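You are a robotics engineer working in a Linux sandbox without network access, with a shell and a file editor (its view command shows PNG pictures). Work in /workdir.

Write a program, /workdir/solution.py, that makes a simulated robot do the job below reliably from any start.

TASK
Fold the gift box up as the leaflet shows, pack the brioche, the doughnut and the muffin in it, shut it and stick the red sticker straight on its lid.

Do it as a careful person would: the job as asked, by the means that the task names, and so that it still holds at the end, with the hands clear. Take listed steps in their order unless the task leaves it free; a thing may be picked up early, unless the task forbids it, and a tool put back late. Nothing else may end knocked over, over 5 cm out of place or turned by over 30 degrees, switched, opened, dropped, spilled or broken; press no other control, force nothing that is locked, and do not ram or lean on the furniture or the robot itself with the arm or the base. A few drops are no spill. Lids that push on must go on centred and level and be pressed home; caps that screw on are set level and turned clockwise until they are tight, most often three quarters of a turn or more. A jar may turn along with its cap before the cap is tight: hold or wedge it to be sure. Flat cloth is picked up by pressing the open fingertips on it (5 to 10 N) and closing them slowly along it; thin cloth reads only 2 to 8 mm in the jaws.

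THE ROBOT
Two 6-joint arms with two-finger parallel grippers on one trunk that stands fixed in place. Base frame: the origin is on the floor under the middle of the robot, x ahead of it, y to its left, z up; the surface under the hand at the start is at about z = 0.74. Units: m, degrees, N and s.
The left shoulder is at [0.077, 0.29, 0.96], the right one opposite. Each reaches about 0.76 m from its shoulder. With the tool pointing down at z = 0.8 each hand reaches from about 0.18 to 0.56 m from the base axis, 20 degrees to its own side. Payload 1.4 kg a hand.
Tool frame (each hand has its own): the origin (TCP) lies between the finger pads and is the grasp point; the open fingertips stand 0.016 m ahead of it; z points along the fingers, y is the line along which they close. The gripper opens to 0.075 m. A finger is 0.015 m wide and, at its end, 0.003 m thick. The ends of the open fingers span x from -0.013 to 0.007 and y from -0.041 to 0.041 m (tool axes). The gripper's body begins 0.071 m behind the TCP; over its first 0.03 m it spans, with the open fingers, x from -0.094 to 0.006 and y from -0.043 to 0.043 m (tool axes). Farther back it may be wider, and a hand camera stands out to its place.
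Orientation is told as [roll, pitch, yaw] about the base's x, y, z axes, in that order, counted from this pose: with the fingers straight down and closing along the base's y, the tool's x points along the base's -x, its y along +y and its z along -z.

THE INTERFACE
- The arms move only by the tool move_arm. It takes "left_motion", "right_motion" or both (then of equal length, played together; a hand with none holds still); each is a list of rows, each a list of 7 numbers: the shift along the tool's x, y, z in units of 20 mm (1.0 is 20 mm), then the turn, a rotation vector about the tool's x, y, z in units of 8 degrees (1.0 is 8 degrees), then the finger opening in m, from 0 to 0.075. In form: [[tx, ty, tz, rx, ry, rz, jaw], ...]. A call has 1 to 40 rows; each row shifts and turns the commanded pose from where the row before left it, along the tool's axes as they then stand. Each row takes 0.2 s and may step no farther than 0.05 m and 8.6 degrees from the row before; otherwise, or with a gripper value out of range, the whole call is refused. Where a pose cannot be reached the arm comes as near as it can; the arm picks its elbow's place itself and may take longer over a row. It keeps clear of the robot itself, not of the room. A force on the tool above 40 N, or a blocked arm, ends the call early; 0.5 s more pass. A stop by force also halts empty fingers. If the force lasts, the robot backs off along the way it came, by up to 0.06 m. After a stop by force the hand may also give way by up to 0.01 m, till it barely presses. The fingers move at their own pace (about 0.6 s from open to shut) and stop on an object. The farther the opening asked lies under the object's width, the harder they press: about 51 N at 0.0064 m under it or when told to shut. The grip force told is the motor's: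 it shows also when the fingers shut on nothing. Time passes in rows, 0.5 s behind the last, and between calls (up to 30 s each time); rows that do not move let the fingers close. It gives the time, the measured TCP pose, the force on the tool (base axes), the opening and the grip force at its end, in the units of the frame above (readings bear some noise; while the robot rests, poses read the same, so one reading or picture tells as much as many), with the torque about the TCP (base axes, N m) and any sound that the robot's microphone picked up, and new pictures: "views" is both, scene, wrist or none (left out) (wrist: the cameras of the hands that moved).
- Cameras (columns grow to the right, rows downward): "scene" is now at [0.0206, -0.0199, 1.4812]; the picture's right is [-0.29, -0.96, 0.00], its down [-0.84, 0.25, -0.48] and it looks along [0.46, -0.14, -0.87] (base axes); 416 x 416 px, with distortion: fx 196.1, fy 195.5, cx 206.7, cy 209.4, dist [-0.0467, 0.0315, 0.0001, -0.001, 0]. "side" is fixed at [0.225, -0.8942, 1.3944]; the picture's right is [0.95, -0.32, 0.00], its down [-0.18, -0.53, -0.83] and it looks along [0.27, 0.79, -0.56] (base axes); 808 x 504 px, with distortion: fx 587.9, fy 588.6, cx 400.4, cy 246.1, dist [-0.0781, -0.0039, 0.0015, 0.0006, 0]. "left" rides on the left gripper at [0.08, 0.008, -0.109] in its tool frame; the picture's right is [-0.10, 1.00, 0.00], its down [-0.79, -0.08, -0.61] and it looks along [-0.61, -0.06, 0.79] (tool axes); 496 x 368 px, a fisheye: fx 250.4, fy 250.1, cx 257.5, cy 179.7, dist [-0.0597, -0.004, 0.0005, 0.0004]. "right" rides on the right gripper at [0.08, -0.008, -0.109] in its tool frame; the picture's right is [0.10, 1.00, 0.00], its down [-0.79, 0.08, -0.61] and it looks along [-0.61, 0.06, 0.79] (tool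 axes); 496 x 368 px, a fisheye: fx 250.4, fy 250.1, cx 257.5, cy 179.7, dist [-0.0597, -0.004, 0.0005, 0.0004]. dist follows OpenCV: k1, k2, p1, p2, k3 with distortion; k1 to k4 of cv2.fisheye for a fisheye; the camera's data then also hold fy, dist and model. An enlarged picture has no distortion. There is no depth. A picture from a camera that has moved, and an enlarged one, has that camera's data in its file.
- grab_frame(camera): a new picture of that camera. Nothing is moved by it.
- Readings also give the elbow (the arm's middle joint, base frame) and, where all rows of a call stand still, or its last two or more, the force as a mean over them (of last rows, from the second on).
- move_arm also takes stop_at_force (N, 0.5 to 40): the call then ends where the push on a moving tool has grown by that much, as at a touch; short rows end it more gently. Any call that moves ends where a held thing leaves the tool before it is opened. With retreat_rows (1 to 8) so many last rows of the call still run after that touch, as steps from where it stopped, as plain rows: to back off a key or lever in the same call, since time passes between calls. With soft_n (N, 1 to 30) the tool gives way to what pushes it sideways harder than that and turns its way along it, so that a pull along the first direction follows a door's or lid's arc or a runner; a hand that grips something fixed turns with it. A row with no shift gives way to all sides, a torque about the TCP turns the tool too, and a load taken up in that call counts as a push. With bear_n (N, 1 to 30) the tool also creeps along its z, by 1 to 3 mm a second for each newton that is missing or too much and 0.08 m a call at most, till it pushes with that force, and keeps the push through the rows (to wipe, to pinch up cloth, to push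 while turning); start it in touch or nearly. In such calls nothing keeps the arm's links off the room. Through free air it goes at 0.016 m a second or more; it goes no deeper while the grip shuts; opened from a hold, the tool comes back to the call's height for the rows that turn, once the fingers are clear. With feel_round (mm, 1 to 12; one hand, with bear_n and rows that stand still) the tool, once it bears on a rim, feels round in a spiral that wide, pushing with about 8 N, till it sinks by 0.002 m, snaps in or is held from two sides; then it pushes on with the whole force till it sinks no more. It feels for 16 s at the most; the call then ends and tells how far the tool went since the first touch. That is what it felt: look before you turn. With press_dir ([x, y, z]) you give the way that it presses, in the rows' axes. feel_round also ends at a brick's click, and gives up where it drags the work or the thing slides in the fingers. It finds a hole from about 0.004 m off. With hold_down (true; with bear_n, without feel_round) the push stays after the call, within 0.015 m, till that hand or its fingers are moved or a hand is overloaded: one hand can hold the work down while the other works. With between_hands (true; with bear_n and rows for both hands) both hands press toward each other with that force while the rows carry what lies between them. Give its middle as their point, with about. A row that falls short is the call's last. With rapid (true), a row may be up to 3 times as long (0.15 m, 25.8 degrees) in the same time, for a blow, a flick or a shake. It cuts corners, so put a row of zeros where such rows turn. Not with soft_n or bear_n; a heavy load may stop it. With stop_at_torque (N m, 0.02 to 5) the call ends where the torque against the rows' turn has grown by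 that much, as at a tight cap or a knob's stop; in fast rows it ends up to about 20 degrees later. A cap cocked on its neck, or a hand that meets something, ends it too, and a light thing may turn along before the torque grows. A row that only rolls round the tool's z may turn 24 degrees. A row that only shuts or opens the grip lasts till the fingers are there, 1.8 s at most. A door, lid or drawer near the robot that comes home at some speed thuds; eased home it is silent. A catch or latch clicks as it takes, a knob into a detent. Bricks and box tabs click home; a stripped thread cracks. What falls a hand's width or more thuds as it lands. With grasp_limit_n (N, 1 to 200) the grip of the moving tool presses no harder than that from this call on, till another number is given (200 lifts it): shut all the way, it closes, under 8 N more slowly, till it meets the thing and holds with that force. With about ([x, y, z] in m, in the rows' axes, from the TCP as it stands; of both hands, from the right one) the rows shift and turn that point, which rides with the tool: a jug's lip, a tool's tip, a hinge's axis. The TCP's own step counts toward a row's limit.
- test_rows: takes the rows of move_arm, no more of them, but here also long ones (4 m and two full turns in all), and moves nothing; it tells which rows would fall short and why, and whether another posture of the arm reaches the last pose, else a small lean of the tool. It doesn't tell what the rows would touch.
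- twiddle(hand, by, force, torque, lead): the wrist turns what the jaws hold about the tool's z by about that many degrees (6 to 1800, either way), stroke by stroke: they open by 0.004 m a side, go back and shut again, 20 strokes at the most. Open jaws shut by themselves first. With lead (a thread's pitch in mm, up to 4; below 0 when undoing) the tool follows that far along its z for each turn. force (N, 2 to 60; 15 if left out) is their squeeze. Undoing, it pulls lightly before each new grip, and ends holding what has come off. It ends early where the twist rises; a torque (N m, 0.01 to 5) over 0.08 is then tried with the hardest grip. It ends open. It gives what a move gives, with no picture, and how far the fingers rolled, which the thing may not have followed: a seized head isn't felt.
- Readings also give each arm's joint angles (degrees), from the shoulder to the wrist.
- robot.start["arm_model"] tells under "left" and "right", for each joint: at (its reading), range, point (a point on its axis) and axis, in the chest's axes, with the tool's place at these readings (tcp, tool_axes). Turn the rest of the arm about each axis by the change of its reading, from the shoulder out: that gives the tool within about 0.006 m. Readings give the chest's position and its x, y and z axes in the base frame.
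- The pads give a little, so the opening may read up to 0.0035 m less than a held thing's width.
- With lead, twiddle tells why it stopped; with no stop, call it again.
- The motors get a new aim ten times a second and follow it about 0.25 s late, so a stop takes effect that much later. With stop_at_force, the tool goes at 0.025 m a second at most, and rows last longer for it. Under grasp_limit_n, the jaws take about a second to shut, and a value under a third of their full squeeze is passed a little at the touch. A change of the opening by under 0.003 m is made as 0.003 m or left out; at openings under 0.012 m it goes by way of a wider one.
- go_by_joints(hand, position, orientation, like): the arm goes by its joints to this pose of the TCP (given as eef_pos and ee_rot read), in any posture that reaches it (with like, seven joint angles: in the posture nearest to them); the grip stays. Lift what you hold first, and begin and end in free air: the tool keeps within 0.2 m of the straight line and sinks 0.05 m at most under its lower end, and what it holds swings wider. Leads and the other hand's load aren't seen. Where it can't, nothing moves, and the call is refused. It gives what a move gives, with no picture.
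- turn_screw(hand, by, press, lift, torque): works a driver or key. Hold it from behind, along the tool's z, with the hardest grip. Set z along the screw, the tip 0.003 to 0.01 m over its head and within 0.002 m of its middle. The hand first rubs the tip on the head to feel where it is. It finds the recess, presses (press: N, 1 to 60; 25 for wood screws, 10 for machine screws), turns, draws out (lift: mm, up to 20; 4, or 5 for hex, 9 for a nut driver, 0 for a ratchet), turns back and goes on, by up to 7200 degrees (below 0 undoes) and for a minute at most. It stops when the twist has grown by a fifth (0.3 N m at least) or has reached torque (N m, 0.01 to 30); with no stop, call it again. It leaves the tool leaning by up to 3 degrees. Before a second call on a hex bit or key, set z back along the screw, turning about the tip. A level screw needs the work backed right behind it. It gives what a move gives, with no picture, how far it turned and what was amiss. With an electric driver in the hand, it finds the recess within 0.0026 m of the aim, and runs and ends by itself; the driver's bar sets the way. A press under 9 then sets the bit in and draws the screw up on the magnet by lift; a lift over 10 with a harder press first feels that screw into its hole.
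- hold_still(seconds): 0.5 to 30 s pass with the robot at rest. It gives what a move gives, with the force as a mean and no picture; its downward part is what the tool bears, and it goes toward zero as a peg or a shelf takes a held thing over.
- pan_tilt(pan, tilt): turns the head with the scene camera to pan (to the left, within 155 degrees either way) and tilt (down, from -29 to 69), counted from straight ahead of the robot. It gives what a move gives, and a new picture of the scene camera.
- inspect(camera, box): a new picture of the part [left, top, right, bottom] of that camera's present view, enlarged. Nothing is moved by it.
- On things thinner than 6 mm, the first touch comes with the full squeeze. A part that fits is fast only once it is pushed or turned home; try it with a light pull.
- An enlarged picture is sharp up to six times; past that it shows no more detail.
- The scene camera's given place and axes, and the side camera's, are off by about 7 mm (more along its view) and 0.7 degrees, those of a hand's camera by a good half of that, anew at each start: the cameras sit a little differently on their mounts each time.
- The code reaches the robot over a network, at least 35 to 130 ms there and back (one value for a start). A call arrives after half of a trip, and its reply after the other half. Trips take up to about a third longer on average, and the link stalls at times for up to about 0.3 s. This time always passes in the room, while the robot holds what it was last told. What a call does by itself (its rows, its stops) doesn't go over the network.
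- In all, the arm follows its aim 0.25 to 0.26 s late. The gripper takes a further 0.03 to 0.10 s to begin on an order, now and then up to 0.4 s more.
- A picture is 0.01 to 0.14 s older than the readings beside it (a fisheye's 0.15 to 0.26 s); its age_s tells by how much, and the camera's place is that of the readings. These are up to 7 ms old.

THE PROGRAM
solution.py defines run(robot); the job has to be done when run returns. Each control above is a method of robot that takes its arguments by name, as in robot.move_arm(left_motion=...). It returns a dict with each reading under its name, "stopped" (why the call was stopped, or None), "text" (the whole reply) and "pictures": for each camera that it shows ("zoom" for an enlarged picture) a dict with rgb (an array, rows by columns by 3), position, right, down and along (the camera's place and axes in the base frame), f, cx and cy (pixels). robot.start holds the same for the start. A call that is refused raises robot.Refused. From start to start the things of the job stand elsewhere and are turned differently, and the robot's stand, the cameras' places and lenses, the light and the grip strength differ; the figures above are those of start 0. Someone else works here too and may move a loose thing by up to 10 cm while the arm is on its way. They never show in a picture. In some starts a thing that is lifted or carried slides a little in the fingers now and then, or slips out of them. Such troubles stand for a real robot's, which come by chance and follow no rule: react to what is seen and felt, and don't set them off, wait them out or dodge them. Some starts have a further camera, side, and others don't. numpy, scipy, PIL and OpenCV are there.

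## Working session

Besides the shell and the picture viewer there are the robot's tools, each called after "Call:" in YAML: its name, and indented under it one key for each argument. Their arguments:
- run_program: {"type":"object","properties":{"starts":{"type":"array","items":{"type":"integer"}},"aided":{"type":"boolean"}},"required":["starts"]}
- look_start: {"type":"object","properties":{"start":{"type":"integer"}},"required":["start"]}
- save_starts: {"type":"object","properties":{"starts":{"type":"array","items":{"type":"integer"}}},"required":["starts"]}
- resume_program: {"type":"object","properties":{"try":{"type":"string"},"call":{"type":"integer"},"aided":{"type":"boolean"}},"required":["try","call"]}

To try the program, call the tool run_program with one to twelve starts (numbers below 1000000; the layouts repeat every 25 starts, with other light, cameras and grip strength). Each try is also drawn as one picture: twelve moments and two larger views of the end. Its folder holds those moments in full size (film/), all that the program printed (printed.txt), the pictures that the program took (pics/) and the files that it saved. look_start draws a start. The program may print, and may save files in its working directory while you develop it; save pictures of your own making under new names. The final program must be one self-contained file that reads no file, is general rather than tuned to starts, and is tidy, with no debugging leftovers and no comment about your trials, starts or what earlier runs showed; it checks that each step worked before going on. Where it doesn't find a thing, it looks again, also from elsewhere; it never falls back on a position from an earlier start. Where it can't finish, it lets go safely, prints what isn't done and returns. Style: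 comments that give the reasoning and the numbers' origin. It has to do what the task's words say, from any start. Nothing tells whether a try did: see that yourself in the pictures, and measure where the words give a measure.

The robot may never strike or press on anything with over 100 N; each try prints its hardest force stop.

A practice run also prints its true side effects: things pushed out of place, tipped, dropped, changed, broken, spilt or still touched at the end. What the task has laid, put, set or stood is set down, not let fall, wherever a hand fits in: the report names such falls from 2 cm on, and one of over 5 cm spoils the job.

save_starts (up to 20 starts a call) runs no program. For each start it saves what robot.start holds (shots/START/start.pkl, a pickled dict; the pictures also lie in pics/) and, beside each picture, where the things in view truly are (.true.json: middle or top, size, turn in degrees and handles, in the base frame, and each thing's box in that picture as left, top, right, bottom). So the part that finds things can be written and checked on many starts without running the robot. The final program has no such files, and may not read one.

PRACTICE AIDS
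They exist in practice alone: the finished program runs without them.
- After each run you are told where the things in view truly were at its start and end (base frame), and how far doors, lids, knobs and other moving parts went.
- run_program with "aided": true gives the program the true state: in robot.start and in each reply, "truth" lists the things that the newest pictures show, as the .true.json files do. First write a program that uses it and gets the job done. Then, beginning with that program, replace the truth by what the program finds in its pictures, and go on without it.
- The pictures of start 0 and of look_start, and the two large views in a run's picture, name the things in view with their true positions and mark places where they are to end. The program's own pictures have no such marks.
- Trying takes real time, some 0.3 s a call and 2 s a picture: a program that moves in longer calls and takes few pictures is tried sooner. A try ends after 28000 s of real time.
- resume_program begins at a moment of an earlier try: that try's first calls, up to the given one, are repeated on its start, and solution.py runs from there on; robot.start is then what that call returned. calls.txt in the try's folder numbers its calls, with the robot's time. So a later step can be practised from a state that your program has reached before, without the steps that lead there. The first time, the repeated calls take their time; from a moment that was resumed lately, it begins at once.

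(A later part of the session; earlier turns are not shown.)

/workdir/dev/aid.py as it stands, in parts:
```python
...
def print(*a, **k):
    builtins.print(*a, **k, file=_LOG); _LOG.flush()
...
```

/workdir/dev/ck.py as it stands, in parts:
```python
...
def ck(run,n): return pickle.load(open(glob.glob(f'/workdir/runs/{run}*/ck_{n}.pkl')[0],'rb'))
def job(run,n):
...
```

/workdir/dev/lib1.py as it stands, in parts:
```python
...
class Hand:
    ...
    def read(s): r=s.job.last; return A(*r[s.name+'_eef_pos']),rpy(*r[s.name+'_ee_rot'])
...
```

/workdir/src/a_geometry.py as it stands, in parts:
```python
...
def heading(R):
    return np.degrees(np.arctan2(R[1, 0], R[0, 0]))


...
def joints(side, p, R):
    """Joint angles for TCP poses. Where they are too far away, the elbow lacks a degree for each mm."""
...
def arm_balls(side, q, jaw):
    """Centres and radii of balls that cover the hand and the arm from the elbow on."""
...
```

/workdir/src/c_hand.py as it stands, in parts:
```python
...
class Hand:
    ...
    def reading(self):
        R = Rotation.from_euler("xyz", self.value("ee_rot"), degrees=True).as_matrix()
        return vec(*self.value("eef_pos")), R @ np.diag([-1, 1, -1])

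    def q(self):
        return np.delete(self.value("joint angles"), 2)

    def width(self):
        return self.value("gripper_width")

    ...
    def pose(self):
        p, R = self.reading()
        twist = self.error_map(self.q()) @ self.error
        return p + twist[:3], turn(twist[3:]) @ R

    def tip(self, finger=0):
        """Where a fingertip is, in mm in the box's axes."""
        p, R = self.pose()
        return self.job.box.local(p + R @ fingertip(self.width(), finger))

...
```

Call:
run_program:
  starts: [4,10,14,16,21,0,9,23]
  aided: true

```text
start 4: the program ran to its end; ended at 961 s after 645 calls; force stops 0; side effects: none; picture: runs/069_start4/film.png
truly, at the start (base frame, m): gift box middle [0.366, -0.069, 0.741], turned -77.0 degrees; brioche middle [0.295, 0.195, 0.757]; gift box inside top [0.37, -0.068, 0.742], turned -77.0 degrees; doughnut middle [0.386, 0.196, 0.758]; muffin middle [0.475, 0.192, 0.758]; red sticker middle [0.267, -0.427, 0.815], turned -104.0 degrees; label feeder middle [0.314, -0.438, 0.777], turned -104.0 degrees; gift box left inner wall middle [0.321, 0.13, 0.741], turned to 0.0 degrees (shut 90.0, open 0.0); gift box left wall top middle [0.328, 0.101, 0.741], turned to 0.0 degrees (shut 90.0, open 0.0); gift box left outer wall middle [0.335, 0.072, 0.741], turned to 0.0 degrees (shut 90.0, open 0.0); gift box left front ear middle [0.26, 0.047, 0.741], turned to -0.0 degrees (shut 90.0, open 0.0); gift box left back ear middle [0.413, 0.081, 0.741], turned to 0.0 degrees (shut 90.0, open 0.0); gift box left lid wing middle [0.494, 0.092, 0.741], turned to 0.0 degrees (shut 90.0, open 0.0); gift box right inner wall middle [0.411, -0.268, 0.741], turned to 0.0 degrees (shut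 90.0, open 0.0); gift box right front ear middle [0.32, -0.219, 0.741], turned to -0.0 degrees (shut 90.0, open 0.0); cocoa bun packet middle [0.355, -0.74, 0.819], turned -90.0 degrees
truly, at the end (base frame, m): gift box middle [0.361, -0.02, 0.741], turned -91.0 degrees; brioche middle [0.346, -0.096, 0.759]; gift box inside top [0.365, -0.02, 0.742], turned -91.0 degrees; doughnut middle [0.369, -0.037, 0.76]; muffin middle [0.363, 0.018, 0.76]; red sticker middle [0.267, -0.427, 0.815], turned -104.0 degrees; label feeder middle [0.314, -0.438, 0.777], turned -104.0 degrees; gift box right lid wing middle [0.356, -0.124, 0.812], turned to 98.1 degrees (shut 90.0, open 0.0); gift box right wall top middle [0.359, -0.133, 0.797], turned to 91.0 degrees (shut 90.0, open 0.0); gift box right front ear middle [0.33, -0.133, 0.767], turned to 89.5 degrees (shut 90.0, open 0.0); gift box right outer wall middle [0.359, -0.136, 0.769], turned to 89.6 degrees (shut 90.0, open 0.0); gift box right inner wall middle [0.359, -0.131, 0.769], turned to 89.0 degrees (shut 90.0, open 0.0); gift box right back ear middle [0.388, -0.134, 0.767], turned to 89.5 degrees (shut 90.0, open 0.0); cocoa bun packet middle [0.355, -0.74, 0.819], turned -90.0 degrees; gift box left lid wing middle [0.36, 0.087, 0.812], turned to 93.2 degrees (shut 90.0, open 0.0); gift box left wall top middle [0.363, 0.094, 0.797], turned to 86.4 degrees (shut 90.0, open 0.0)
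truly, parts that move: gift box left inner wall turns from 90 (shut) to 0 (open) degrees: 0 at the start, 0 to 107.3 on the way, 92.9 at the end; gift box left wall top turns from 90 (shut) to 0 (open) degrees: 0 at the start, -0.1 to 91.3 on the way, 86.4 at the end; gift box left outer wall turns from 90 (shut) to 0 (open) degrees: 0 at the start, -3.9 to 90.7 on the way, 89.5 at the end; gift box left front ear turns from 90 (shut) to 0 (open) degrees: -0 at the start, -5 to 158.3 on the way, 89.5 at the end; gift box left back ear turns from 90 (shut) to 0 (open) degrees: 0 at the start, -4.1 to 149.2 on the way, 89.5 at the end; gift box left lid wing turns from 90 (shut) to 0 (open) degrees: 0 at the start, 0 to 172 on the way, 93.2 at the end; gift box right inner wall turns from 90 (shut) to 0 (open) degrees: 0 at the start, 0 to 108.3 on the way, 89 at the end; gift box right front ear turns from 90 (shut) to 0 (open) degrees: -0 at the start, -0.8 to 162.8 on the way, 89.5 at the end

start 10: the program ran to its end; ended at 1045 s after 673 calls; force stops 0; side effects: none; picture: runs/069_start10/film.png
truly, at the start (base frame, m): gift box middle [0.417, 0.034, 0.741], turned -82.0 degrees; brioche middle [0.345, 0.295, 0.757]; gift box inside top [0.421, 0.034, 0.742], turned -82.0 degrees; doughnut middle [0.436, 0.296, 0.758]; muffin middle [0.525, 0.292, 0.758]; red sticker middle [0.527, -0.259, 0.815], turned -93.0 degrees; gift box left inner wall middle [0.387, 0.236, 0.741], turned to 0.0 degrees (shut 90.0, open 0.0); gift box left wall top middle [0.391, 0.206, 0.741], turned to 0.0 degrees (shut 90.0, open 0.0); gift box left front ear middle [0.319, 0.157, 0.741], turned to -0.0 degrees (shut 90.0, open 0.0); gift box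 left outer wall middle [0.396, 0.176, 0.741], turned to 0.0 degrees (shut 90.0, open 0.0); gift box left back ear middle [0.474, 0.18, 0.741], turned to 0.0 degrees (shut 90.0, open 0.0); gift box front wall middle [0.338, 0.022, 0.741], turned to 0.0 degrees (shut 90.0, open 0.0); cocoa bun packet middle [0.405, -0.64, 0.819], turned -90.0 degrees; gift box left lid wing middle [0.557, 0.184, 0.741], turned to 0.0 degrees (shut 90.0, open 0.0); gift box back wall middle [0.496, 0.045, 0.741], turned to -0.0 degrees (shut 90.0, open 0.0); green label clip middle [0.31, -0.695, 0.777], turned -90.0 degrees
truly, at the end (base frame, m): gift box middle [0.353, -0.02, 0.741], turned -105.0 degrees; brioche middle [0.33, -0.09, 0.759]; gift box inside top [0.357, -0.021, 0.742], turned -105.0 degrees; doughnut middle [0.352, -0.034, 0.76]; muffin middle [0.356, 0.026, 0.76]; red sticker middle [0.351, -0.017, 0.796], turned -103.0 degrees; cocoa bun packet middle [0.405, -0.64, 0.819], turned -90.0 degrees; gift box right wall top middle [0.324, -0.13, 0.797], turned to 93.0 degrees (shut 90.0, open 0.0); green label clip middle [0.31, -0.695, 0.777], turned -90.0 degrees; gift box right outer wall middle [0.323, -0.132, 0.769], turned to 89.6 degrees (shut 90.0, open 0.0); gift box right back ear middle [0.352, -0.137, 0.767], turned to 89.5 degrees (shut 90.0, open 0.0); gift box right inner wall middle [0.324, -0.127, 0.769], turned to 87.0 degrees (shut 90.0, open 0.0); gift box right lid wing middle [0.326, -0.122, 0.774], turned to 95.3 degrees (shut 90.0, open 0.0); gift box right front ear middle [0.295, -0.122, 0.768], turned to 89.5 degrees (shut 90.0, open 0.0); sugared bun packet middle [0.495, -0.64, 0.819], turned -85.0 degrees; label feeder middle [0.575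, -0.262, 0.777], turned -93.0 degrees
truly, parts that move: gift box left inner wall turns from 90 (shut) to 0 (open) degrees: 0 at the start, 0 to 106.8 on the way, 93.3 at the end; gift box left wall top turns from 90 (shut) to 0 (open) degrees: 0 at the start, 0 to 89.5 on the way, 86 at the end; gift box left front ear turns from 90 (shut) to 0 (open) degrees: -0 at the start, -0 to 159.6 on the way, 89.5 at the end; gift box left outer wall turns from 90 (shut) to 0 (open) degrees: 0 at the start, 0 to 90.9 on the way, 89.5 at the end; gift box left back ear turns from 90 (shut) to 0 (open) degrees: 0 at the start, 0 to 152.2 on the way, 89.5 at the end; gift box front wall turns from 90 (shut) to 0 (open) degrees: 0 at the start, -1.8 to 134.9 on the way, 89.4 at the end; gift box left lid wing turns from 90 (shut) to 0 (open) degrees: 0 at the start, 0 to 172 on the way, 93.3 at the end; gift box back wall turns from 90 (shut) to 0 (open) degrees: -0 at the start, -0 to 142.6 on the way, 90.8 at the end

start 14: the program ran to its end; ended at 889 s after 603 calls; force stops 1, the hardest at 40 N; side effects: none; picture: runs/069_start14/film.png
truly, at the start (base frame, m): gift box middle [0.403, 0.035, 0.741], turned -70.0 degrees; brioche middle [0.345, 0.345, 0.757]; gift box inside top [0.406, 0.036, 0.742], turned -70.0 degrees; doughnut middle [0.436, 0.346, 0.758]; muffin middle [0.525, 0.342, 0.758]; red sticker middle [0.524, -0.257, 0.815], turned -73.0 degrees; gift box left inner wall middle [0.333, 0.227, 0.741], turned to 0.0 degrees (shut 90.0, open 0.0); gift box left wall top middle [0.343, 0.199, 0.741], turned to 0.0 degrees (shut 90.0, open 0.0); cocoa bun packet middle [0.405, -0.59, 0.819], turned -90.0 degrees; gift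 box left outer wall middle [0.353, 0.17, 0.741], turned to 0.0 degrees (shut 90.0, open 0.0); gift box left back ear middle [0.43, 0.19, 0.741], turned to 0.0 degrees (shut 90.0, open 0.0); gift box left front ear middle [0.282, 0.136, 0.741], turned to -0.0 degrees (shut 90.0, open 0.0); green label clip middle [0.31, -0.645, 0.777], turned -90.0 degrees; sugared bun packet middle [0.495, -0.59, 0.819], turned -85.0 degrees; gift box left lid wing middle [0.509, 0.21, 0.741], turned to 0.0 degrees (shut 90.0, open 0.0); gift box right front ear middle [0.376, -0.12, 0.741], turned to -0.0 degrees (shut 90.0, open 0.0)
truly, at the end (base frame, m): gift box middle [0.367, -0.047, 0.741], turned -98.0 degrees; brioche middle [0.359, -0.117, 0.759]; gift box inside top [0.371, -0.047, 0.742], turned -98.0 degrees; doughnut middle [0.378, -0.059, 0.76]; muffin middle [0.375, 0.001, 0.76]; red sticker middle [0.524, -0.257, 0.815], turned -73.0 degrees; cocoa bun packet middle [0.405, -0.59, 0.819], turned -90.0 degrees; green label clip middle [0.31, -0.645, 0.777], turned -90.0 degrees; sugared bun packet middle [0.495, -0.59, 0.819], turned -85.0 degrees; gift box right lid wing middle [0.348, -0.151, 0.81], turned to 93.6 degrees (shut 90.0, open 0.0); gift box right wall top middle [0.35, -0.159, 0.797], turned to 85.9 degrees (shut 90.0, open 0.0); gift box right outer wall middle [0.35, -0.162, 0.769], turned to 89.5 degrees (shut 90.0, open 0.0); gift box right front ear middle [0.322, -0.155, 0.767], turned to 89.5 degrees (shut 90.0, open 0.0); gift box right inner wall middle [0.351, -0.156, 0.77], turned to 93.3 degrees (shut 90.0, open 0.0); red label clip middle [0.31, -0.721, 0.777], turned -90.0 degrees; gift box left lid wing middle [0.395, 0.079, 0.828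], turned to -3.3 degrees (shut 90.0, open 0.0)
truly, parts that move: gift box left inner wall turns from 90 (shut) to 0 (open) degrees: 0 at the start, 0 to 107.8 on the way, 89.2 at the end; gift box left wall top turns from 90 (shut) to 0 (open) degrees: 0 at the start, 0 to 103.7 on the way, 91.2 at the end; gift box left outer wall turns from 90 (shut) to 0 (open) degrees: 0 at the start, 0 to 90.5 on the way, 89.6 at the end; gift box left back ear turns from 90 (shut) to 0 (open) degrees: 0 at the start, 0 to 166.4 on the way, 89.5 at the end; gift box left front ear turns from 90 (shut) to 0 (open) degrees: -0 at the start, -0.1 to 169.1 on the way, 89.5 at the end; gift box left lid wing turns from 90 (shut) to 0 (open) degrees: 0 at the start, -23.8 to 24.5 on the way, -3.3 at the end; gift box right front ear turns from 90 (shut) to 0 (open) degrees: -0 at the start, -0.8 to 160 on the way, 89.5 at the end; gift box right inner wall turns from 90 (shut) to 0 (open) degrees: 0 at the start, -0.2 to 108.3 on the way, 93.3 at the end

start 16: the program ran to its end; ended at 806 s after 517 calls; force stops 0; side effects: none; picture: runs/069_start16/film.png
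truly, at the start (base frame, m): gift box middle [0.356, 0.003, 0.741], turned -102.0 degrees; brioche middle [0.345, 0.345, 0.757]; gift box inside top [0.36, 0.003, 0.742], turned -102.0 degrees; doughnut middle [0.436, 0.346, 0.758]; muffin middle [0.525, 0.342, 0.758]; red sticker middle [0.307, -0.347, 0.815], turned -66.0 degrees; label feeder middle [0.351, -0.328, 0.777], turned -66.0 degrees; cocoa bun packet middle [0.405, -0.59, 0.819], turned -90.0 degrees; gift box left inner wall middle [0.397, 0.203, 0.741], turned to 0.0 degrees (shut 90.0, open 0.0); gift box left wall top middle [0.391, 0.174, 0.741], turned to 0.0 degrees (shut 90.0, open 0.0); gift box left front ear middle [0.307, 0.153, 0.741], turned to -0.0 degrees (shut 90.0, open 0.0); gift box left outer wall middle [0.385, 0.144, 0.741], turned to 0.0 degrees (shut 90.0, open 0.0); green label clip middle [0.31, -0.645, 0.777], turned -90.0 degrees; gift box right inner wall middle [0.314, -0.196, 0.741], turned to 0.0 degrees (shut 90.0, open 0.0); sugared bun packet middle [0.495, -0.59, 0.819], turned -85.0 degrees; gift box right wall top middle [0.32, -0.167, 0.741], turned to 0.0 degrees (shut 90.0, open 0.0)
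truly, at the end (base frame, m): gift box middle [0.342, 0.027, 0.741], turned -82.0 degrees; brioche middle [0.343, -0.048, 0.759]; gift box inside top [0.346, 0.027, 0.742], turned -82.0 degrees; doughnut middle [0.356, 0.015, 0.76]; muffin middle [0.345, 0.069, 0.76]; red sticker middle [0.307, -0.347, 0.815], turned -66.0 degrees; label feeder middle [0.351, -0.328, 0.777], turned -66.0 degrees; cocoa bun packet middle [0.405, -0.59, 0.819], turned -90.0 degrees; green label clip middle [0.31, -0.645, 0.777], turned -90.0 degrees; sugared bun packet middle [0.495, -0.59, 0.819], turned -85.0 degrees; gift box left lid wing middle [0.34, 0.134, 0.839], turned to 93.3 degrees (shut 90.0, open 0.0); gift box left wall top middle [0.326, 0.139, 0.797], turned to 87.2 degrees (shut 90.0, open 0.0); gift box left outer wall middle [0.325, 0.141, 0.769], turned to 89.6 degrees (shut 90.0, open 0.0); gift box left inner wall middle [0.326, 0.137, 0.77], turned to 92.9 degrees (shut 90.0, open 0.0); gift box left front ear middle [0.296, 0.135, 0.768], turned to 89.5 degrees (shut 90.0, open 0.0); gift box left back ear middle [0.354, 0.143, 0.767], turned to 89.5 degrees (shut 90.0, open 0.0)
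truly, parts that move: gift box left inner wall turns from 90 (shut) to 0 (open) degrees: 0 at the start, 0 to 107.4 on the way, 92.9 at the end; gift box left wall top turns from 90 (shut) to 0 (open) degrees: 0 at the start, -0.1 to 103.7 on the way, 87.2 at the end; gift box left front ear turns from 90 (shut) to 0 (open) degrees: -0 at the start, -0 to 164.7 on the way, 89.5 at the end; gift box left outer wall turns from 90 (shut) to 0 (open) degrees: 0 at the start, 0 to 90.5 on the way, 89.6 at the end; gift box right inner wall turns from 90 (shut) to 0 (open) degrees: 0 at the start, -0.2 to 107.5 on the way, 91.7 at the end; gift box right wall top turns from 90 (shut) to 0 (open) degrees: 0 at the start, -0.2 to 92.3 on the way, 87.9 at the end; gift box right outer wall turns from 90 (shut) to 0 (open) degrees: 0 at the start, -3.1 to 90.5 on the way, 89.5 at the end; gift box right back ear turns from 90 (shut) to 0 (open) degrees: 0 at the start, -3.8 to 148.8 on the way, 89.5 at the end

start 21: the program ran to its end; ended at 829 s after 543 calls; force stops 0; side effects: none; picture: runs/069_start21/film.png
truly, at the start (base frame, m): gift box middle [0.389, -0.005, 0.741], turned -88.0 degrees; brioche middle [0.395, 0.295, 0.757]; gift box inside top [0.393, -0.005, 0.742], turned -88.0 degrees; doughnut middle [0.486, 0.296, 0.758]; muffin middle [0.575, 0.292, 0.758]; red sticker middle [0.529, -0.349, 0.815], turned -90.0 degrees; gift box left front ear middle [0.306, 0.129, 0.741], turned to -0.0 degrees (shut 90.0, open 0.0); gift box left wall top middle [0.383, 0.169, 0.741], turned to 0.0 degrees (shut 90.0, open 0.0); gift box left inner wall middle [0.383, 0.199, 0.741], turned to 0.0 degrees (shut 90.0, open 0.0);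 gift box left outer wall middle [0.384, 0.139, 0.741], turned to 0.0 degrees (shut 90.0, open 0.0); gift box left back ear middle [0.463, 0.133, 0.741], turned to 0.0 degrees (shut 90.0, open 0.0); gift box front wall middle [0.309, -0.007, 0.741], turned to -0.0 degrees (shut 90.0, open 0.0); cocoa bun packet middle [0.455, -0.64, 0.819], turned -90.0 degrees; gift box right inner wall middle [0.394, -0.209, 0.741], turned to 0.0 degrees (shut 90.0, open 0.0); green label clip middle [0.36, -0.695, 0.777], turned -90.0 degrees; gift box back wall middle [0.469, -0.003, 0.741], turned to -0.0 degrees (shut 90.0, open 0.0)
truly, at the end (base frame, m): gift box middle [0.381, -0.067, 0.741], turned -103.0 degrees; brioche middle [0.369, -0.143, 0.759]; gift box inside top [0.385, -0.068, 0.742], turned -103.0 degrees; doughnut middle [0.387, -0.085, 0.76]; muffin middle [0.398, -0.025, 0.76]; red sticker middle [0.381, -0.066, 0.796], turned -101.0 degrees; gift box right wall top middle [0.355, -0.178, 0.797], turned to 84.6 degrees (shut 90.0, open 0.0); gift box right outer wall middle [0.355, -0.18, 0.769], turned to 89.5 degrees (shut 90.0, open 0.0); gift box right front ear middle [0.327, -0.171, 0.768], turned to 89.5 degrees (shut 90.0, open 0.0); gift box right inner wall middle [0.356, -0.175, 0.77], turned to 94.7 degrees (shut 90.0, open 0.0); gift box right lid wing middle [0.357, -0.17, 0.774], turned to 94.9 degrees (shut 90.0, open 0.0); gift box right back ear middle [0.384, -0.185, 0.767], turned to 89.5 degrees (shut 90.0, open 0.0); cocoa bun packet middle [0.455, -0.64, 0.819], turned -90.0 degrees; green label clip middle [0.36, -0.695, 0.777], turned -90.0 degrees; label feeder middle [0.577, -0.35, 0.777], turned -90.0 degrees; sugared bun packet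 middle [0.545, -0.64, 0.819], turned -85.0 degrees
truly, parts that move: gift box left front ear turns from 90 (shut) to 0 (open) degrees: -0 at the start, -0.8 to 161.5 on the way, 89.5 at the end; gift box left wall top turns from 90 (shut) to 0 (open) degrees: 0 at the start, -0.1 to 103.6 on the way, 88.6 at the end; gift box left inner wall turns from 90 (shut) to 0 (open) degrees: 0 at the start, -0.1 to 108 on the way, 91.4 at the end; gift box left outer wall turns from 90 (shut) to 0 (open) degrees: 0 at the start, -3.7 to 90.5 on the way, 89.5 at the end; gift box left back ear turns from 90 (shut) to 0 (open) degrees: 0 at the start, -2.7 to 169.4 on the way, 89.5 at the end; gift box front wall turns from 90 (shut) to 0 (open) degrees: -0 at the start, -0 to 137.5 on the way, 89.4 at the end; gift box right inner wall turns from 90 (shut) to 0 (open) degrees: 0 at the start, 0 to 108.4 on the way, 94.7 at the end; gift box back wall turns from 90 (shut) to 0 (open) degrees: -0 at the start, -0 to 142.5 on the way, 90.9 at the end

start 0: the program ran to its end; ended at 1145 s after 767 calls; force stops 1, the hardest at 40 N; side effects: none; picture: runs/069_start0/film.png
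truly, at the start (base frame, m): gift box middle [0.453, -0.144, 0.741], turned -75.0 degrees; brioche middle [0.395, 0.195, 0.757]; gift box inside top [0.457, -0.143, 0.742], turned -75.0 degrees; doughnut middle [0.486, 0.196, 0.758]; muffin middle [0.575, 0.192, 0.758]; red sticker middle [0.411, -0.456, 0.815], turned -96.0 degrees; gift box left inner wall middle [0.402, 0.054, 0.741], turned to 0.0 degrees (shut 90.0, open 0.0); gift box left wall top middle [0.409, 0.025, 0.741], turned to 0.0 degrees (shut 90.0, open 0.0); gift box left front ear middle [0.343, -0.032, 0.741], turned to -0.0 degrees (shut 90.0, open 0.0); gift box left outer wall middle [0.417, -0.004, 0.741], turned to 0.0 degrees (shut 90.0, open 0.0); gift box front wall middle [0.376, -0.164, 0.741], turned to 0.0 degrees (shut 90.0, open 0.0); gift box left back ear middle [0.495, 0.008, 0.741], turned to 0.0 degrees (shut 90.0, open 0.0); gift box right front ear middle [0.411, -0.295, 0.741], turned to -0.0 degrees (shut 90.0, open 0.0); gift box left lid wing middle [0.576, 0.021, 0.741], turned to 0.0 degrees (shut 90.0, open 0.0); gift box right outer wall middle [0.489, -0.283, 0.741], turned to 0.0 degrees (shut 90.0, open 0.0); gift box back wall middle [0.53, -0.123, 0.741], turned to -0.0 degrees (shut 90.0, open 0.0)
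truly, at the end (base frame, m): gift box middle [0.37, -0.03, 0.741], turned -95.0 degrees; brioche middle [0.37, -0.099, 0.759]; gift box inside top [0.374, -0.031, 0.742], turned -95.0 degrees; doughnut middle [0.382, -0.04, 0.76]; muffin middle [0.37, 0.019, 0.76]; red sticker middle [0.371, -0.028, 0.796], turned -93.0 degrees; label feeder middle [0.459, -0.461, 0.777], turned -96.0 degrees; gift box right wall top middle [0.36, -0.143, 0.797], turned to 89.1 degrees (shut 90.0, open 0.0); gift box right front ear middle [0.331, -0.141, 0.768], turned to 89.5 degrees (shut 90.0, open 0.0); gift box right outer wall middle [0.36, -0.146, 0.769], turned to 89.5 degrees (shut 90.0, open 0.0); gift box right inner wall middle [0.36, -0.141, 0.77], turned to 90.8 degrees (shut 90.0, open 0.0); gift box right lid wing middle [0.36, -0.136, 0.774], turned to 93.1 degrees (shut 90.0, open 0.0); gift box right back ear middle [0.389, -0.146, 0.767], turned to 89.5 degrees (shut 90.0, open 0.0); gift box left wall top middle [0.38, 0.083, 0.797], turned to 88.2 degrees (shut 90.0, open 0.0); gift box left front ear middle [0.35, 0.086, 0.768], turned to 89.5 degrees (shut 90.0, open 0.0); gift box left outer wall middle [0.38, 0.085, 0.769], turned to 89.5 degrees (shut 90.0, open 0.0)
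truly, parts that move: gift box left inner wall turns from 90 (shut) to 0 (open) degrees: 0 at the start, 0 to 108 on the way, 91.2 at the end; gift box left wall top turns from 90 (shut) to 0 (open) degrees: 0 at the start, 0 to 90.3 on the way, 88.2 at the end; gift box left front ear turns from 90 (shut) to 0 (open) degrees: -0 at the start, -0.7 to 161.7 on the way, 89.5 at the end; gift box left outer wall turns from 90 (shut) to 0 (open) degrees: 0 at the start, -3.5 to 90.5 on the way, 89.5 at the end; gift box front wall turns from 90 (shut) to 0 (open) degrees: 0 at the start, 0 to 137.8 on the way, 89.4 at the end; gift box left back ear turns from 90 (shut) to 0 (open) degrees: 0 at the start, -2.7 to 156.5 on the way, 89.5 at the end; gift box right front ear turns from 90 (shut) to 0 (open) degrees: -0 at the start, -0.4 to 160.2 on the way, 89.5 at the end; gift box left lid wing turns from 90 (shut) to 0 (open) degrees: 0 at the start, 0 to 172 on the way, 94.2 at the end

start 9: the program ran to its end; ended at 649 s after 447 calls; force stops 0; side effects: gift box front is still touched; gift box right inner is still touched; picture: runs/069_start9/film.png
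truly, at the start (base frame, m): gift box middle [0.466, 0.171, 0.741], turned -139.0 degrees; brioche middle [0.345, 0.345, 0.757]; gift box inside top [0.468, 0.168, 0.742], turned -139.0 degrees; doughnut middle [0.436, 0.346, 0.758]; muffin middle [0.524, 0.338, 0.76]; red sticker middle [0.467, -0.347, 0.815], turned -61.0 degrees; gift box front wall middle [0.414, 0.231, 0.741], turned to 0.0 degrees (shut 90.0, open 0.0); gift box right front ear middle [0.311, 0.141, 0.741], turned to -0.0 degrees (shut 90.0, open 0.0); gift box left front ear middle [0.518, 0.319, 0.741], turned to 1.1 degrees (shut 90.0, open 0.0); label feeder middle [0.509, -0.324, 0.777], turned -61.0 degrees; cocoa bun packet middle [0.405, -0.59, 0.819], turned -90.0 degrees; gift box right outer wall middle [0.357, 0.077, 0.741], turned to 0.0 degrees (shut 90.0, open 0.0); gift box left outer wall middle [0.575, 0.265, 0.741], turned to 0.0 degrees (shut 90.0, open 0.0); green label clip middle [0.31, -0.645, 0.777], turned -90.0 degrees; sugared bun packet middle [0.495, -0.59, 0.819], turned -85.0 degrees; gift box right wall top middle [0.334, 0.057, 0.741], turned to 0.0 degrees (shut 90.0, open 0.0)
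truly, at the end (base frame, m): gift box middle [0.346, -0.394, 0.899], turned 179.0 degrees; brioche middle [0.424, 0.408, 0.757]; gift box inside top [0.347, -0.394, 0.895], turned 179.0 degrees; doughnut middle [0.268, 0.413, 0.758]; muffin middle [0.58, -0.23, 0.75]; red sticker middle [0.467, -0.347, 0.815], turned -61.0 degrees; gift box front wall middle [0.327, -0.403, 0.976], turned to -5.0 degrees (shut 90.0, open 0.0); gift box right front ear middle [0.196, -0.4, 0.943], turned to -1.3 degrees (shut 90.0, open 0.0); gift box right outer wall middle [0.206, -0.393, 0.865], turned to 2.0 degrees (shut 90.0, open 0.0); gift box right wall top middle [0.177, -0.394, 0.858], turned to 21.5 degrees (shut 90.0, open 0.0); gift box right inner wall middle [0.166, -0.42, 0.851], turned to 45.3 degrees (shut 90.0, open 0.0); gift box back wall middle [0.361, -0.412, 0.837], turned to 72.1 degrees (shut 90.0, open 0.0); gift box right back ear middle [0.229, -0.408, 0.806], turned to 1.0 degrees (shut 90.0, open 0.0); gift box left front ear middle [0.453, -0.421, 1.004], turned to 48.2 degrees (shut 90.0, open 0.0); gift box lid middle [0.368, -0.483, 0.804], turned to 0.2 degrees (shut 90.0, open 0.0); gift box left outer wall middle [0.486, -0.396, 0.934], turned to -1.1 degrees (shut 90.0, open 0.0)
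truly, parts that move: gift box front wall turns from 90 (shut) to 0 (open) degrees: 0 at the start, -19.1 to 139.8 on the way, -5 at the end; gift box right front ear turns from 90 (shut) to 0 (open) degrees: -0 at the start, -8.9 to 1 on the way, -1.3 at the end; gift box left front ear turns from 90 (shut) to 0 (open) degrees: 1.1 at the start, -2.6 to 150 on the way, 48.2 at the end; gift box right outer wall turns from 90 (shut) to 0 (open) degrees: 0 at the start, -2.2 to 2.1 on the way, 2 at the end; gift box left outer wall turns from 90 (shut) to 0 (open) degrees: 0 at the start, -1.6 to 2.7 on the way, -1.1 at the end; gift box right wall top turns from 90 (shut) to 0 (open) degrees: 0 at the start, -0.2 to 30.9 on the way, 21.5 at the end; gift box right inner wall turns from 90 (shut) to 0 (open) degrees: -0 at the start, -0 to 59.8 on the way, 45.3 at the end; gift box right back ear turns from 90 (shut) to 0 (open) degrees: 0 at the start, -4.6 to 1.4 on the way, 1 at the end

start 23: the program ran to its end; ended at 199 s after 161 calls; force stops 0; side effects: none; picture: runs/069_start23/film.png
truly, at the start (base frame, m): gift box middle [0.417, 0.08, 0.741], turned 55.0 degrees; brioche middle [0.293, 0.292, 0.759]; gift box inside top [0.414, 0.082, 0.742], turned 55.0 degrees; doughnut middle [0.383, 0.293, 0.761]; muffin middle [0.475, 0.292, 0.758]; red sticker middle [0.348, -0.281, 0.815], turned -97.0 degrees; gift box right lid wing middle [0.36, 0.277, 0.741], turned to -0.4 degrees (shut 90.0, open 0.0); gift box lid middle [0.288, 0.171, 0.741], turned to 0.1 degrees (shut 90.0, open 0.0); label feeder middle [0.396, -0.286, 0.777], turned -97.0 degrees; gift box tuck flap middle [0.226, 0.215, 0.742], turned to -0.0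 degrees (shut 90.0, open 0.0); gift box back wall middle [0.352, 0.126, 0.741], turned to 0.2 degrees (shut 90.0, open 0.0); gift box right back ear middle [0.432, 0.236, 0.741], turned to -0.0 degrees (shut 90.0, open 0.0); gift box right outer wall middle [0.5, 0.197, 0.741], turned to -0.0 degrees (shut 90.0, open 0.0); gift box right wall top middle [0.518, 0.222, 0.741], turned to -0.0 degrees (shut 90.0, open 0.0); gift box left lid wing middle [0.213, 0.067, 0.741], turned to -0.0 degrees (shut 90.0, open 0.0); cocoa bun packet middle [0.355, -0.64, 0.819], turned -90.0 degrees
truly, at the end (base frame, m): gift box middle [0.422, 0.165, 0.741], turned -10.0 degrees; brioche middle [0.564, 0.367, 0.76]; gift box inside top [0.423, 0.169, 0.742], turned -10.0 degrees; doughnut middle [0.606, 0.286, 0.761]; muffin middle [0.667, 0.366, 0.758]; red sticker middle [0.348, -0.281, 0.815], turned -97.0 degrees; gift box left lid wing middle [0.325, 0.346, 0.741], turned to 0.4 degrees (shut 90.0, open 0.0); label feeder middle [0.396, -0.286, 0.777], turned -97.0 degrees; gift box left back ear middle [0.303, 0.267, 0.741], turned to 1.1 degrees (shut 90.0, open 0.0); gift box tuck flap middle [0.465, 0.396, 0.741], turned to 0.0 degrees (shut 90.0, open 0.0); cocoa bun packet middle [0.355, -0.64, 0.819], turned -90.0 degrees; gift box lid middle [0.451, 0.322, 0.741], turned to -0.1 degrees (shut 90.0, open 0.0); gift box back wall middle [0.437, 0.244, 0.742], turned to -0.1 degrees (shut 90.0, open 0.0); gift box left wall top middle [0.251, 0.197, 0.741], turned to 0.5 degrees (shut 90.0, open 0.0); sugared bun packet middle [0.445, -0.64, 0.819], turned -85.0 degrees; gift box left inner wall middle [0.222, 0.202, 0.742], turned to 0.7 degrees (shut 90.0, open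 0.0)
truly, parts that move: gift box right lid wing turns from 90 (shut) to 0 (open) degrees: -0.4 at the start, -2.3 to 0.5 on the way, -0.3 at the end; gift box lid turns from 90 (shut) to 0 (open) degrees: 0.1 at the start, -0.6 to 1.2 on the way, -0.1 at the end; gift box tuck flap turns from 90 (shut) to 0 (open) degrees: -0 at the start, -0 to 0.1 on the way, 0 at the end; gift box back wall turns from 90 (shut) to 0 (open) degrees: 0.2 at the start, -0.1 to 1.4 on the way, -0.1 at the end; gift box right back ear turns from 90 (shut) to 0 (open) degrees: -0 at the start, -0 to 0.1 on the way, 0.1 at the end; gift box right outer wall turns from 90 (shut) to 0 (open) degrees: -0 at the start, -0.4 to 5.6 on the way, 4.4 at the end; gift box right wall top turns from 90 (shut) to 0 (open) degrees: -0 at the start, -0 to 3.3 on the way, 3.3 at the end; gift box left lid wing turns from 90 (shut) to 0 (open) degrees: -0 at the start, -0 to 0.4 on the way, 0.4 at the end
```

```bash
cd /workdir && cat > dev/lg.sh <<'EOF'
#!/bin/bash
# lg.sh run start [n]: step starts + n lines before each trouble
f=/workdir/runs/$1_start$2/log.txt; n=${3:-3}
echo "--- $2: $(grep STEP $f | awk '{printf "%s@%s ", $7, $3}') $(grep -c HEAL $f) heals $(grep -E '^Done' $f)"
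grep -B$n -A1 -E '^(Trying|CRASH|Not done)' $f | grep -v -E 'STEP|^--' | sed -E 's/ (fe|be|inner|outer|top)[LR]=(8[4-9]|9[0-5])\b//g; s/ (front|back)=(89|90|91)\b//g; s/:[0-9]+//g; s/ < work//; s/Trying to/T/' | cut -c1-${4:-190}
EOF
for s in 4 10 14 16 21 0 9 23; do dev/lg.sh 069 $s 0; done
```

```text
--- 4: 0@0s 1@22s 2@196s 3@314s 4@622s 5@716s 6@807s 6@882s 6@905s 6@960s  0 heals 
T shut the lid: an arm stopped: right hand out of reach, approached as far as the arm can: row 1 (row 1: the arm would meet the other arm; short by 0.008 m and 2.0 degrees).
   at send < move < move < move < tuck_in < shut lid=37 tuck=60 wingL=93 wingR=98
T shut the lid: the right hand does not have the card.
   at check_grip < pinch < bend_tuck < shut lid=20 tuck=45 wingL=93 wingR=98
T shut the lid: the lid does not stay shut.
   at shut lid=52 tuck=59 wingL=93 wingR=98
--- 10: 0@0s 1@22s 2@262s 3@405s 4@677s 4@701s 5@803s 6@875s 7@969s  0 heals Done.
T pack the pastries: an arm stopped: stopped in row 12 (left hand): the arm was blocked (arm near the robot's body); the commanded pose is now the measured one.
   at send < move < move < travel < take < pack < pack_pastries
--- 14: 0@0s 1@19s 2@132s 3@250s 4@534s 5@629s 6@702s 6@733s 6@831s 6@889s  0 heals 
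T shut the lid: the right hand does not have the card.
   at check_grip < pinch < bend_tuck < shut wingL=24 wingR=94
T shut the lid: the lid does not stay shut.
   at shut lid=53 tuck=61 wingL=-3 wingR=94
T shut the lid: the lid does not stay shut.
   at shut lid=54 tuck=61 wingL=-3 wingR=94
--- 16: 0@0s 1@20s 2@128s 3@242s 4@531s 5@634s 6@707s 6@784s 6@794s 6@806s  0 heals 
T shut the lid: an arm stopped: left hand out of reach, approached as far as the arm can: row 11 (row 11: the arm would meet the other arm; short by 0.009 m and 4.0 degrees).
   at send < move < move < tuck_in < shut lid=39 tuck=58 wingL=93 wingR=96
T shut the lid: the head camera does not find the box.
   at survey < shut lid=19 tuck=46 wingL=93 wingR=96
T shut the lid: the head camera does not find the box.
   at survey < shut lid=19 tuck=46 wingL=93 wingR=96
--- 21: 0@0s 1@20s 2@164s 3@272s 4@504s 5@608s 6@673s 7@758s  0 heals Done.
--- 0: 0@0s 1@25s 1@102s 2@410s 3@526s 4@800s 5@901s 6@979s 7@1072s  0 heals Done.
T raise the front wall: an arm stopped: stopped in row 3 (right hand): the force on the tool passed its limit at 40 N (the readings are from after the stop); the commanded pose is now the me
   at send < move < move < lift_front < raise_front 
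--- 9: 0@0s 1@21s 1@63s 2@357s 3@490s 3@627s 3@638s 3@649s  2 heals 
T raise the front wall: the left camera does not find the box in its place.
   at look < approach < slide < slide_to < raise_front 
T build the side walls: an arm stopped: left hand out of reach, approached as far as the arm can: row 1 (row 1: the arm would meet the other arm; short by 0.016 m and 2.0 degrees).
   at send < move < move < grip < lock_side < build_side < build_sides back=82 feL=79 beL=61
T build the side walls: the head camera does not find the box.
   at survey < check_sides < build_sides front=-17 back=78 feL=48 beL=77 innerR=50 topR=27
T build the side walls: the head camera does not find the box.
   at survey < check_sides < build_sides front=-8 back=74 feL=48 beL=77 innerR=45 topR=22
--- 23: 0@0s 1@20s 1@115s 1@176s 1@199s  0 heals 
T raise the front wall: the left camera does not find the box in its place.
   at look < approach < lift_front < raise_front 
T raise the front wall: the left camera does not find the box in its place.
   at look < approach < lift_front < raise_front innerR=3 outerR=4 topR=3
T raise the front wall: the left camera does not find the doughnut.
   at spot < take < put_aside < make_room < slide_to < raise_front innerR=3 outerR=4 topR=3
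```

```bash
cd /workdir && cat > dev/s.sh <<'EOF'
#!/bin/bash
# s.sh run start from to [width]: compact log lines between call numbers
awk -v a=$3 -v b=$4 '{ if (match($0,/#[0-9]+/)) n=substr($0,RSTART+1,RLENGTH-1)+0; if (n>=a && n<=b) print }' /workdir/runs/$1_start$2/log.txt | sed -E 's/ (fe|be|inner|outer|top)[LR]=(8[4-9]|9[0-5])\b//g; s/ (front|back)=(89|90|91)\b//g; s/^#([0-9]+) [0-9]+s/\1/; s/.*heard: /   /; s/ t0//; s/ +/ /g' | cut -c1-${5:-150}
EOF
chmod +x dev/s.sh; cat dev/ck.py; grep -n "def arm_balls" -B14 -A22 src/a_geometry.py; dev/s.sh 069 16 455 500
```

```text
import sys,pickle,glob
sys.path.insert(0,'/workdir')
exec(''.join(open(f).read() for f in sorted(glob.glob('/workdir/src/[a-z]_*.py'))))
np.set_printoptions(precision=1,suppress=True,linewidth=200)
def ck(run,n): return pickle.load(open(glob.glob(f'/workdir/runs/{run}*/ck_{n}.pkl')[0],'rb'))
def job(run,n):
    def unpack(v):
        if isinstance(v,tuple) and len(v)==2 and isinstance(v[0],str) and v[0][0]=='@':
            o=object.__new__(globals()[v[0][1:]]); o.__dict__.update(v[1]); return o
        return v
    d,hands=ck(run,n); J=object.__new__(Job); J.__dict__.update({k:unpack(v) for k,v in d.items()}); J.hands={}; J.note=lambda *a:print('   ',a[0])
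    for s,h in hands.items():
        H=object.__new__(Hand); H.__dict__.update({k:unpack(v) for k,v in h.items()}); H.job=J; J.hands[s]=H
    return J
141-    return q if (inside == q).all() else least_squares(miss, inside, bounds=(low - 0.01, high + 0.01), max_nfev=15).x
142-
143-
144-def hand_balls(jaw):
145-    """Balls (x, y, z, radius in the tool's axes) that cover fingers, body, motor and camera."""
146-    finger = [(1, 2, 11, 5), (-3, 3, 0, 8), (-8, 4, -16, 12), (-8, 6, -40, 14), (-34, 6, -36, 14),
147-              (-58, 8, -48, 14), (-82, 8, -56, 14), (-8, 8, -62, 14)]
148-    balls = [(x, k * (jaw * 500 + y), z, r) for x, y, z, r in finger for k in (-1, 1)]
149-    balls += [(x, y, -86, 19) for x in (-10, -44, -78) for y in (-27, 0, 27)]
150-    balls += [(-44, 0, z, 34) for z in (-115, -140, -166)]
151-    balls += [(20, 0, -124, 14), (50, 0, -123, 12), (90, 0, -120, 22)]
152-    return np.array(balls) / 1000
153-
154-
155:def arm_balls(side, q, jaw):
156-    """Centres and radii of balls that cover the hand and the arm from the elbow on."""
157-    p, R, (elbow, knuckle, wrist, back) = forward(side, q)
158-    hand = hand_balls(jaw)
159-    centres = p[..., None, :] + np.einsum("...ij,nj->...ni", R, hand[:, :3])
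160-    # The fifth joint's motor stands 95 mm out from the wrist.
161-    links = [wrist - 0.032 * back, wrist - 0.066 * back, knuckle + (wrist - knuckle) / 2]
162-    links += [knuckle + (elbow - knuckle) * k for k in np.linspace(0, 1, 6)]
163-    return np.concatenate([centres, np.stack(links, -2)], -2), np.r_[hand[:, 3], 0.036, 0.036, [0.04] * 7]
164-
165-
166-def off_plate(side, q, jaw):
167-    """The gap between the arm and the robot's plate, and the way from the plate across that gap."""
168-    centres, radii = arm_balls(side, q, jaw)
169-    way = centres - np.clip(centres, (-1, -0.435, PLATE_BOTTOM), (PLATE_FRONT, 0.435, PLATE_TOP))
170-    # The robot refuses to come nearer than 5 mm.
171-    gap = np.linalg.norm(way, axis=-1) - radii - 0.005
172-    return gap.min(-1), np.take_along_axis(way, gap.argmin(-1)[..., None, None], -2)[..., 0, :]
173-
174-
175-# ---------------------------------------------------------------- the blank
176-
177-def blank_panels():
465 bent err[0 1 1] w=1.2 F[-1 2 7] box[1 -1 4] 1 t4 lid=4 tuck=82 wingL=93 wingR=96
#480 !! ['left hand out of reach, approached as far as the arm can: row 11 (row 11: the arm would meet the other arm; short by 0.009 m and 4.0 degrees
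Trying to shut the lid: an arm stopped: left hand out of reach, approached as far as the arm can: row 11 (row 11: the arm would meet the other arm; sh
 at send:1014 < move:987 < move:784 < tuck_in:2000 < shut:2036 lid=39 tuck=58 wingL=93 wingR=96
== #492 784s real 1500s STEP 6 shut the lid try 1
#493 survey share 0.46 sd [0.5 0.4 2.4] moved [-12 -3 1] off[-5 8] -0.1 lid=24(19) tuck=44(46)
#494 survey share 0.48 sd [0.5 0.4 2.5] moved [-12 -3 1] off[-6 8] -0.1 lid=25(19) tuck=45(46)
#495 survey share 0.62 sd [0.5 0.4 2.6] moved [-15 -2 2] off[-7 9] -0.1 lid=70(19) tuck=28(46)
#495 survey share 0.50 sd [0.5 0.4 2.5] moved [-13 -3 1] off[-6 8] -0.2 lid=25(19) tuck=45(46)
#495 survey share 0.63 sd [0.5 0.4 2.5] moved [-15 -2 2] off[-8 9] -0.1 lid=70(19) tuck=27(46)
#495 survey share 0.08 sd [1.6 0.6 3.8] moved [-97 -15 0] off[-91 -5] -1.6 lid=35(19) tuck=61(46)
Trying to shut the lid: the head camera does not find the box.
 at survey:1171 < shut:2025 lid=19 tuck=46 wingL=93 wingR=96
```

```bash
cd /workdir && cat dev/rec.py && cat > dev/gap.py <<'EOF'
exec(open('/workdir/dev/ck.py').read())
import os,re
def gap(qa,ja,qb,jb):
    c,r=arm_balls(1,qa,ja); d,s=arm_balls(-1,qb,jb)
    g=np.linalg.norm(c[:,None]-d,axis=-1)-r[:,None]-s; i=np.unravel_index(g.argmin(),g.shape); return round(g.min()*1000),int(i[0]),int(i[1])
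for run in sys.argv[1:]:
    out=[]
    for f in sorted(glob.glob(f'/workdir/runs/{run}/ck_*.pkl'),key=lambda f:int(re.findall(r'ck_(\d+)',f)[0])):
        n=int(re.findall(r'ck_(\d+)',f)[0]); J=job(run,n); L,R=J.hands[1],J.hands[-1]
        g=gap(joints(1,*L.command),L.jaw,joints(-1,*R.command),R.jaw); m=gap(L.q(),L.width(),R.q(),R.width())
        if min(g[0],m[0])<22: out.append(f'{n}/{J.done}:{g[0]},{m[0]}({m[1]},{m[2]})')
    print(run,' '.join(out))
EOF
python3 dev/gap.py 069_start{4,16,9,0,10,21,14}
```

```text
exec(open('/workdir/dev/ck.py').read())
def recs(pat):
    for d in sorted(glob.glob(f'/workdir/runs/{pat}*')):
        try: f=open(d+'/recs.pkl','rb')
        except FileNotFoundError: continue
        while True:
            try: r=pickle.load(f)
            except EOFError: break
            r['data']['rgb']=cv2.imdecode(np.frombuffer(r['data']['png'],np.uint8),1)
            v=View(r['data']); v.p,v.R=r['p'],r['R']; r['view']=v; r['run']=d.split('/')[-1]; r['box']=Box(*r['box']); yield r
def draw(view,box,balls,col=(0,255,0),im=None,scale=2):
    im=cv2.resize(view.rgb,None,fx=scale,fy=scale) if im is None else im
    e=Edges(view,box,balls,0.002)
    for p in (view.project(e.points)+.5)*scale-.5: cv2.circle(im,(int(p[0]),int(p[1])),1,col,-1)
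    return im
def sheet(ims,cols,path='/workdir/dev/m.png',w=None):
    w=w or ims[0].shape[1]; ims=[cv2.resize(i,(w,int(i.shape[0]*w/i.shape[1])),interpolation=cv2.INTER_AREA) for i in ims]; h=max(i.shape[0] for i in ims)
    ims=[np.pad(i,((0,h-i.shape[0]),(0,0),(0,0))) for i in ims]+[np.zeros((h,w,3),np.uint8)]*(-len(ims)%cols)
    cv2.imwrite(path,np.vstack([np.hstack(ims[k:k+cols]) for k in range(0,len(ims),cols)])[...,::-1])
def tb(r):
    t=r['tbox']; R,b=rot(W,t['yaw']+90),t['tilt'] if t['tilt']>8 else 0
    return Box(R,vec(*t['centre'][:2],TABLE)-R[:,0]*.052*(1-cos(b)),{**r['true'],'base':-b,'back':r['true'].get('back',0)-b})
069_start4 228/3:46,21(30,22) 396/3:22,16(32,32)
069_start16 
069_start9 408/3:11,12(31,22) 409/3:1,3(31,22) 412/3:16,5(31,22)
069_start0 525/3:21,20(32,32)
069_start10 
069_start21 238/3:32,20(32,32) 239/3:14,5(32,32) 317/3:17,15(32,32)
069_start14 
```

```bash
cd /workdir && cat > /tmp/g.py <<'EOF'
import sys; sys.argv=sys.argv[:1]
exec(open('/workdir/dev/gap.py').read())
for run,n in (('069_start16',480),('069_start4',None)):
    if n is None: n=int(re.findall(r'#(\d+)   !!.*other arm',open(f'/workdir/runs/{run}/log.txt').read())[0])
    J=job(run,n); L,R=J.hands[1],J.hands[-1]
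    print(run,n,gap(L.q(),L.width(),R.q(),R.width()),'box',J.box.p*1000,round(heading(J.box.R)))
    for h in (L,R): print(h.name,h.q(),'tip',h.tip(),'err',(h.pose()[0]-h.reading()[0])*1000,J.state[h.name+'_elbow'])
    print(J.state['text'][:700] if run.endswith('16') else '')
EOF
python3 /tmp/g.py; ls runs/069_start16/pics | tail -8; ls runs/069_start4/pics | grep side | tail -4
```

```text
069_start16 480 (49, 13, 36) box [348.2  37.6 740. ] 15
left [ 50.6  27.7  88.9  45.6  89.7 -29.4] tip [-17.8 -35.7 138.1] err [-9.  17.5 -3.4] [0.151, 0.1901, 1.194]
right [20.4 69.9 61.  47.1 27.   2.9] tip [ 60.7 -41.5  37.2] err [-10.6   1.7  -2. ] [0.311, -0.2071, 1.0511]
clock: 766.7
left_eef_pos: [0.3464, -0.0163, 0.8971]
left_ee_rot: [8.7, -15.7, -81.3]
left_contact_force: [1.0, -0.8, 1.3]
left_ft_torque: [0.03, 0.03, -0.04]
left_gripper_width: 0.0499
left_grasp_force: 0.0
left_joint angles: [50.6, 27.7, 0.0, 88.9, 45.6, 89.7, -29.4]
left_elbow: [0.151, 0.1901, 1.194]
left hand out of reach, approached as far as the arm can: row 11 (row 11: the arm would meet the other arm; short by 0.009 m and 4.0 degrees)
right_eef_pos: [0.4333, -0.0021, 0.7867]
right_ee_rot: [63.1, 0.6, 19.1]
right_contact_force: [0.0, 0.3, 0.4]
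right_ft_torque: [-0.03, 0.02, 0.06]
right_gripper_width: 0.0008
right_grasp_force: 0.1
right_joint angles: [20.4, 69.9, 0.0, 61.0, 47.1, 27.0,
560_zoom.json
560_zoom.png
561_zoom.json
561_zoom.png
562_zoom.json
562_zoom.png
563_zoom.json
563_zoom.png
000_side.json
000_side.pngTraceback (most recent call last):
  File "/tmp/g.py", line 5, in <module>
    J=job(run,n); L,R=J.hands[1],J.hands[-1]
  File "<string>", line 11, in job
  File "<string>", line 5, in ck
IndexError: list index out of range
```

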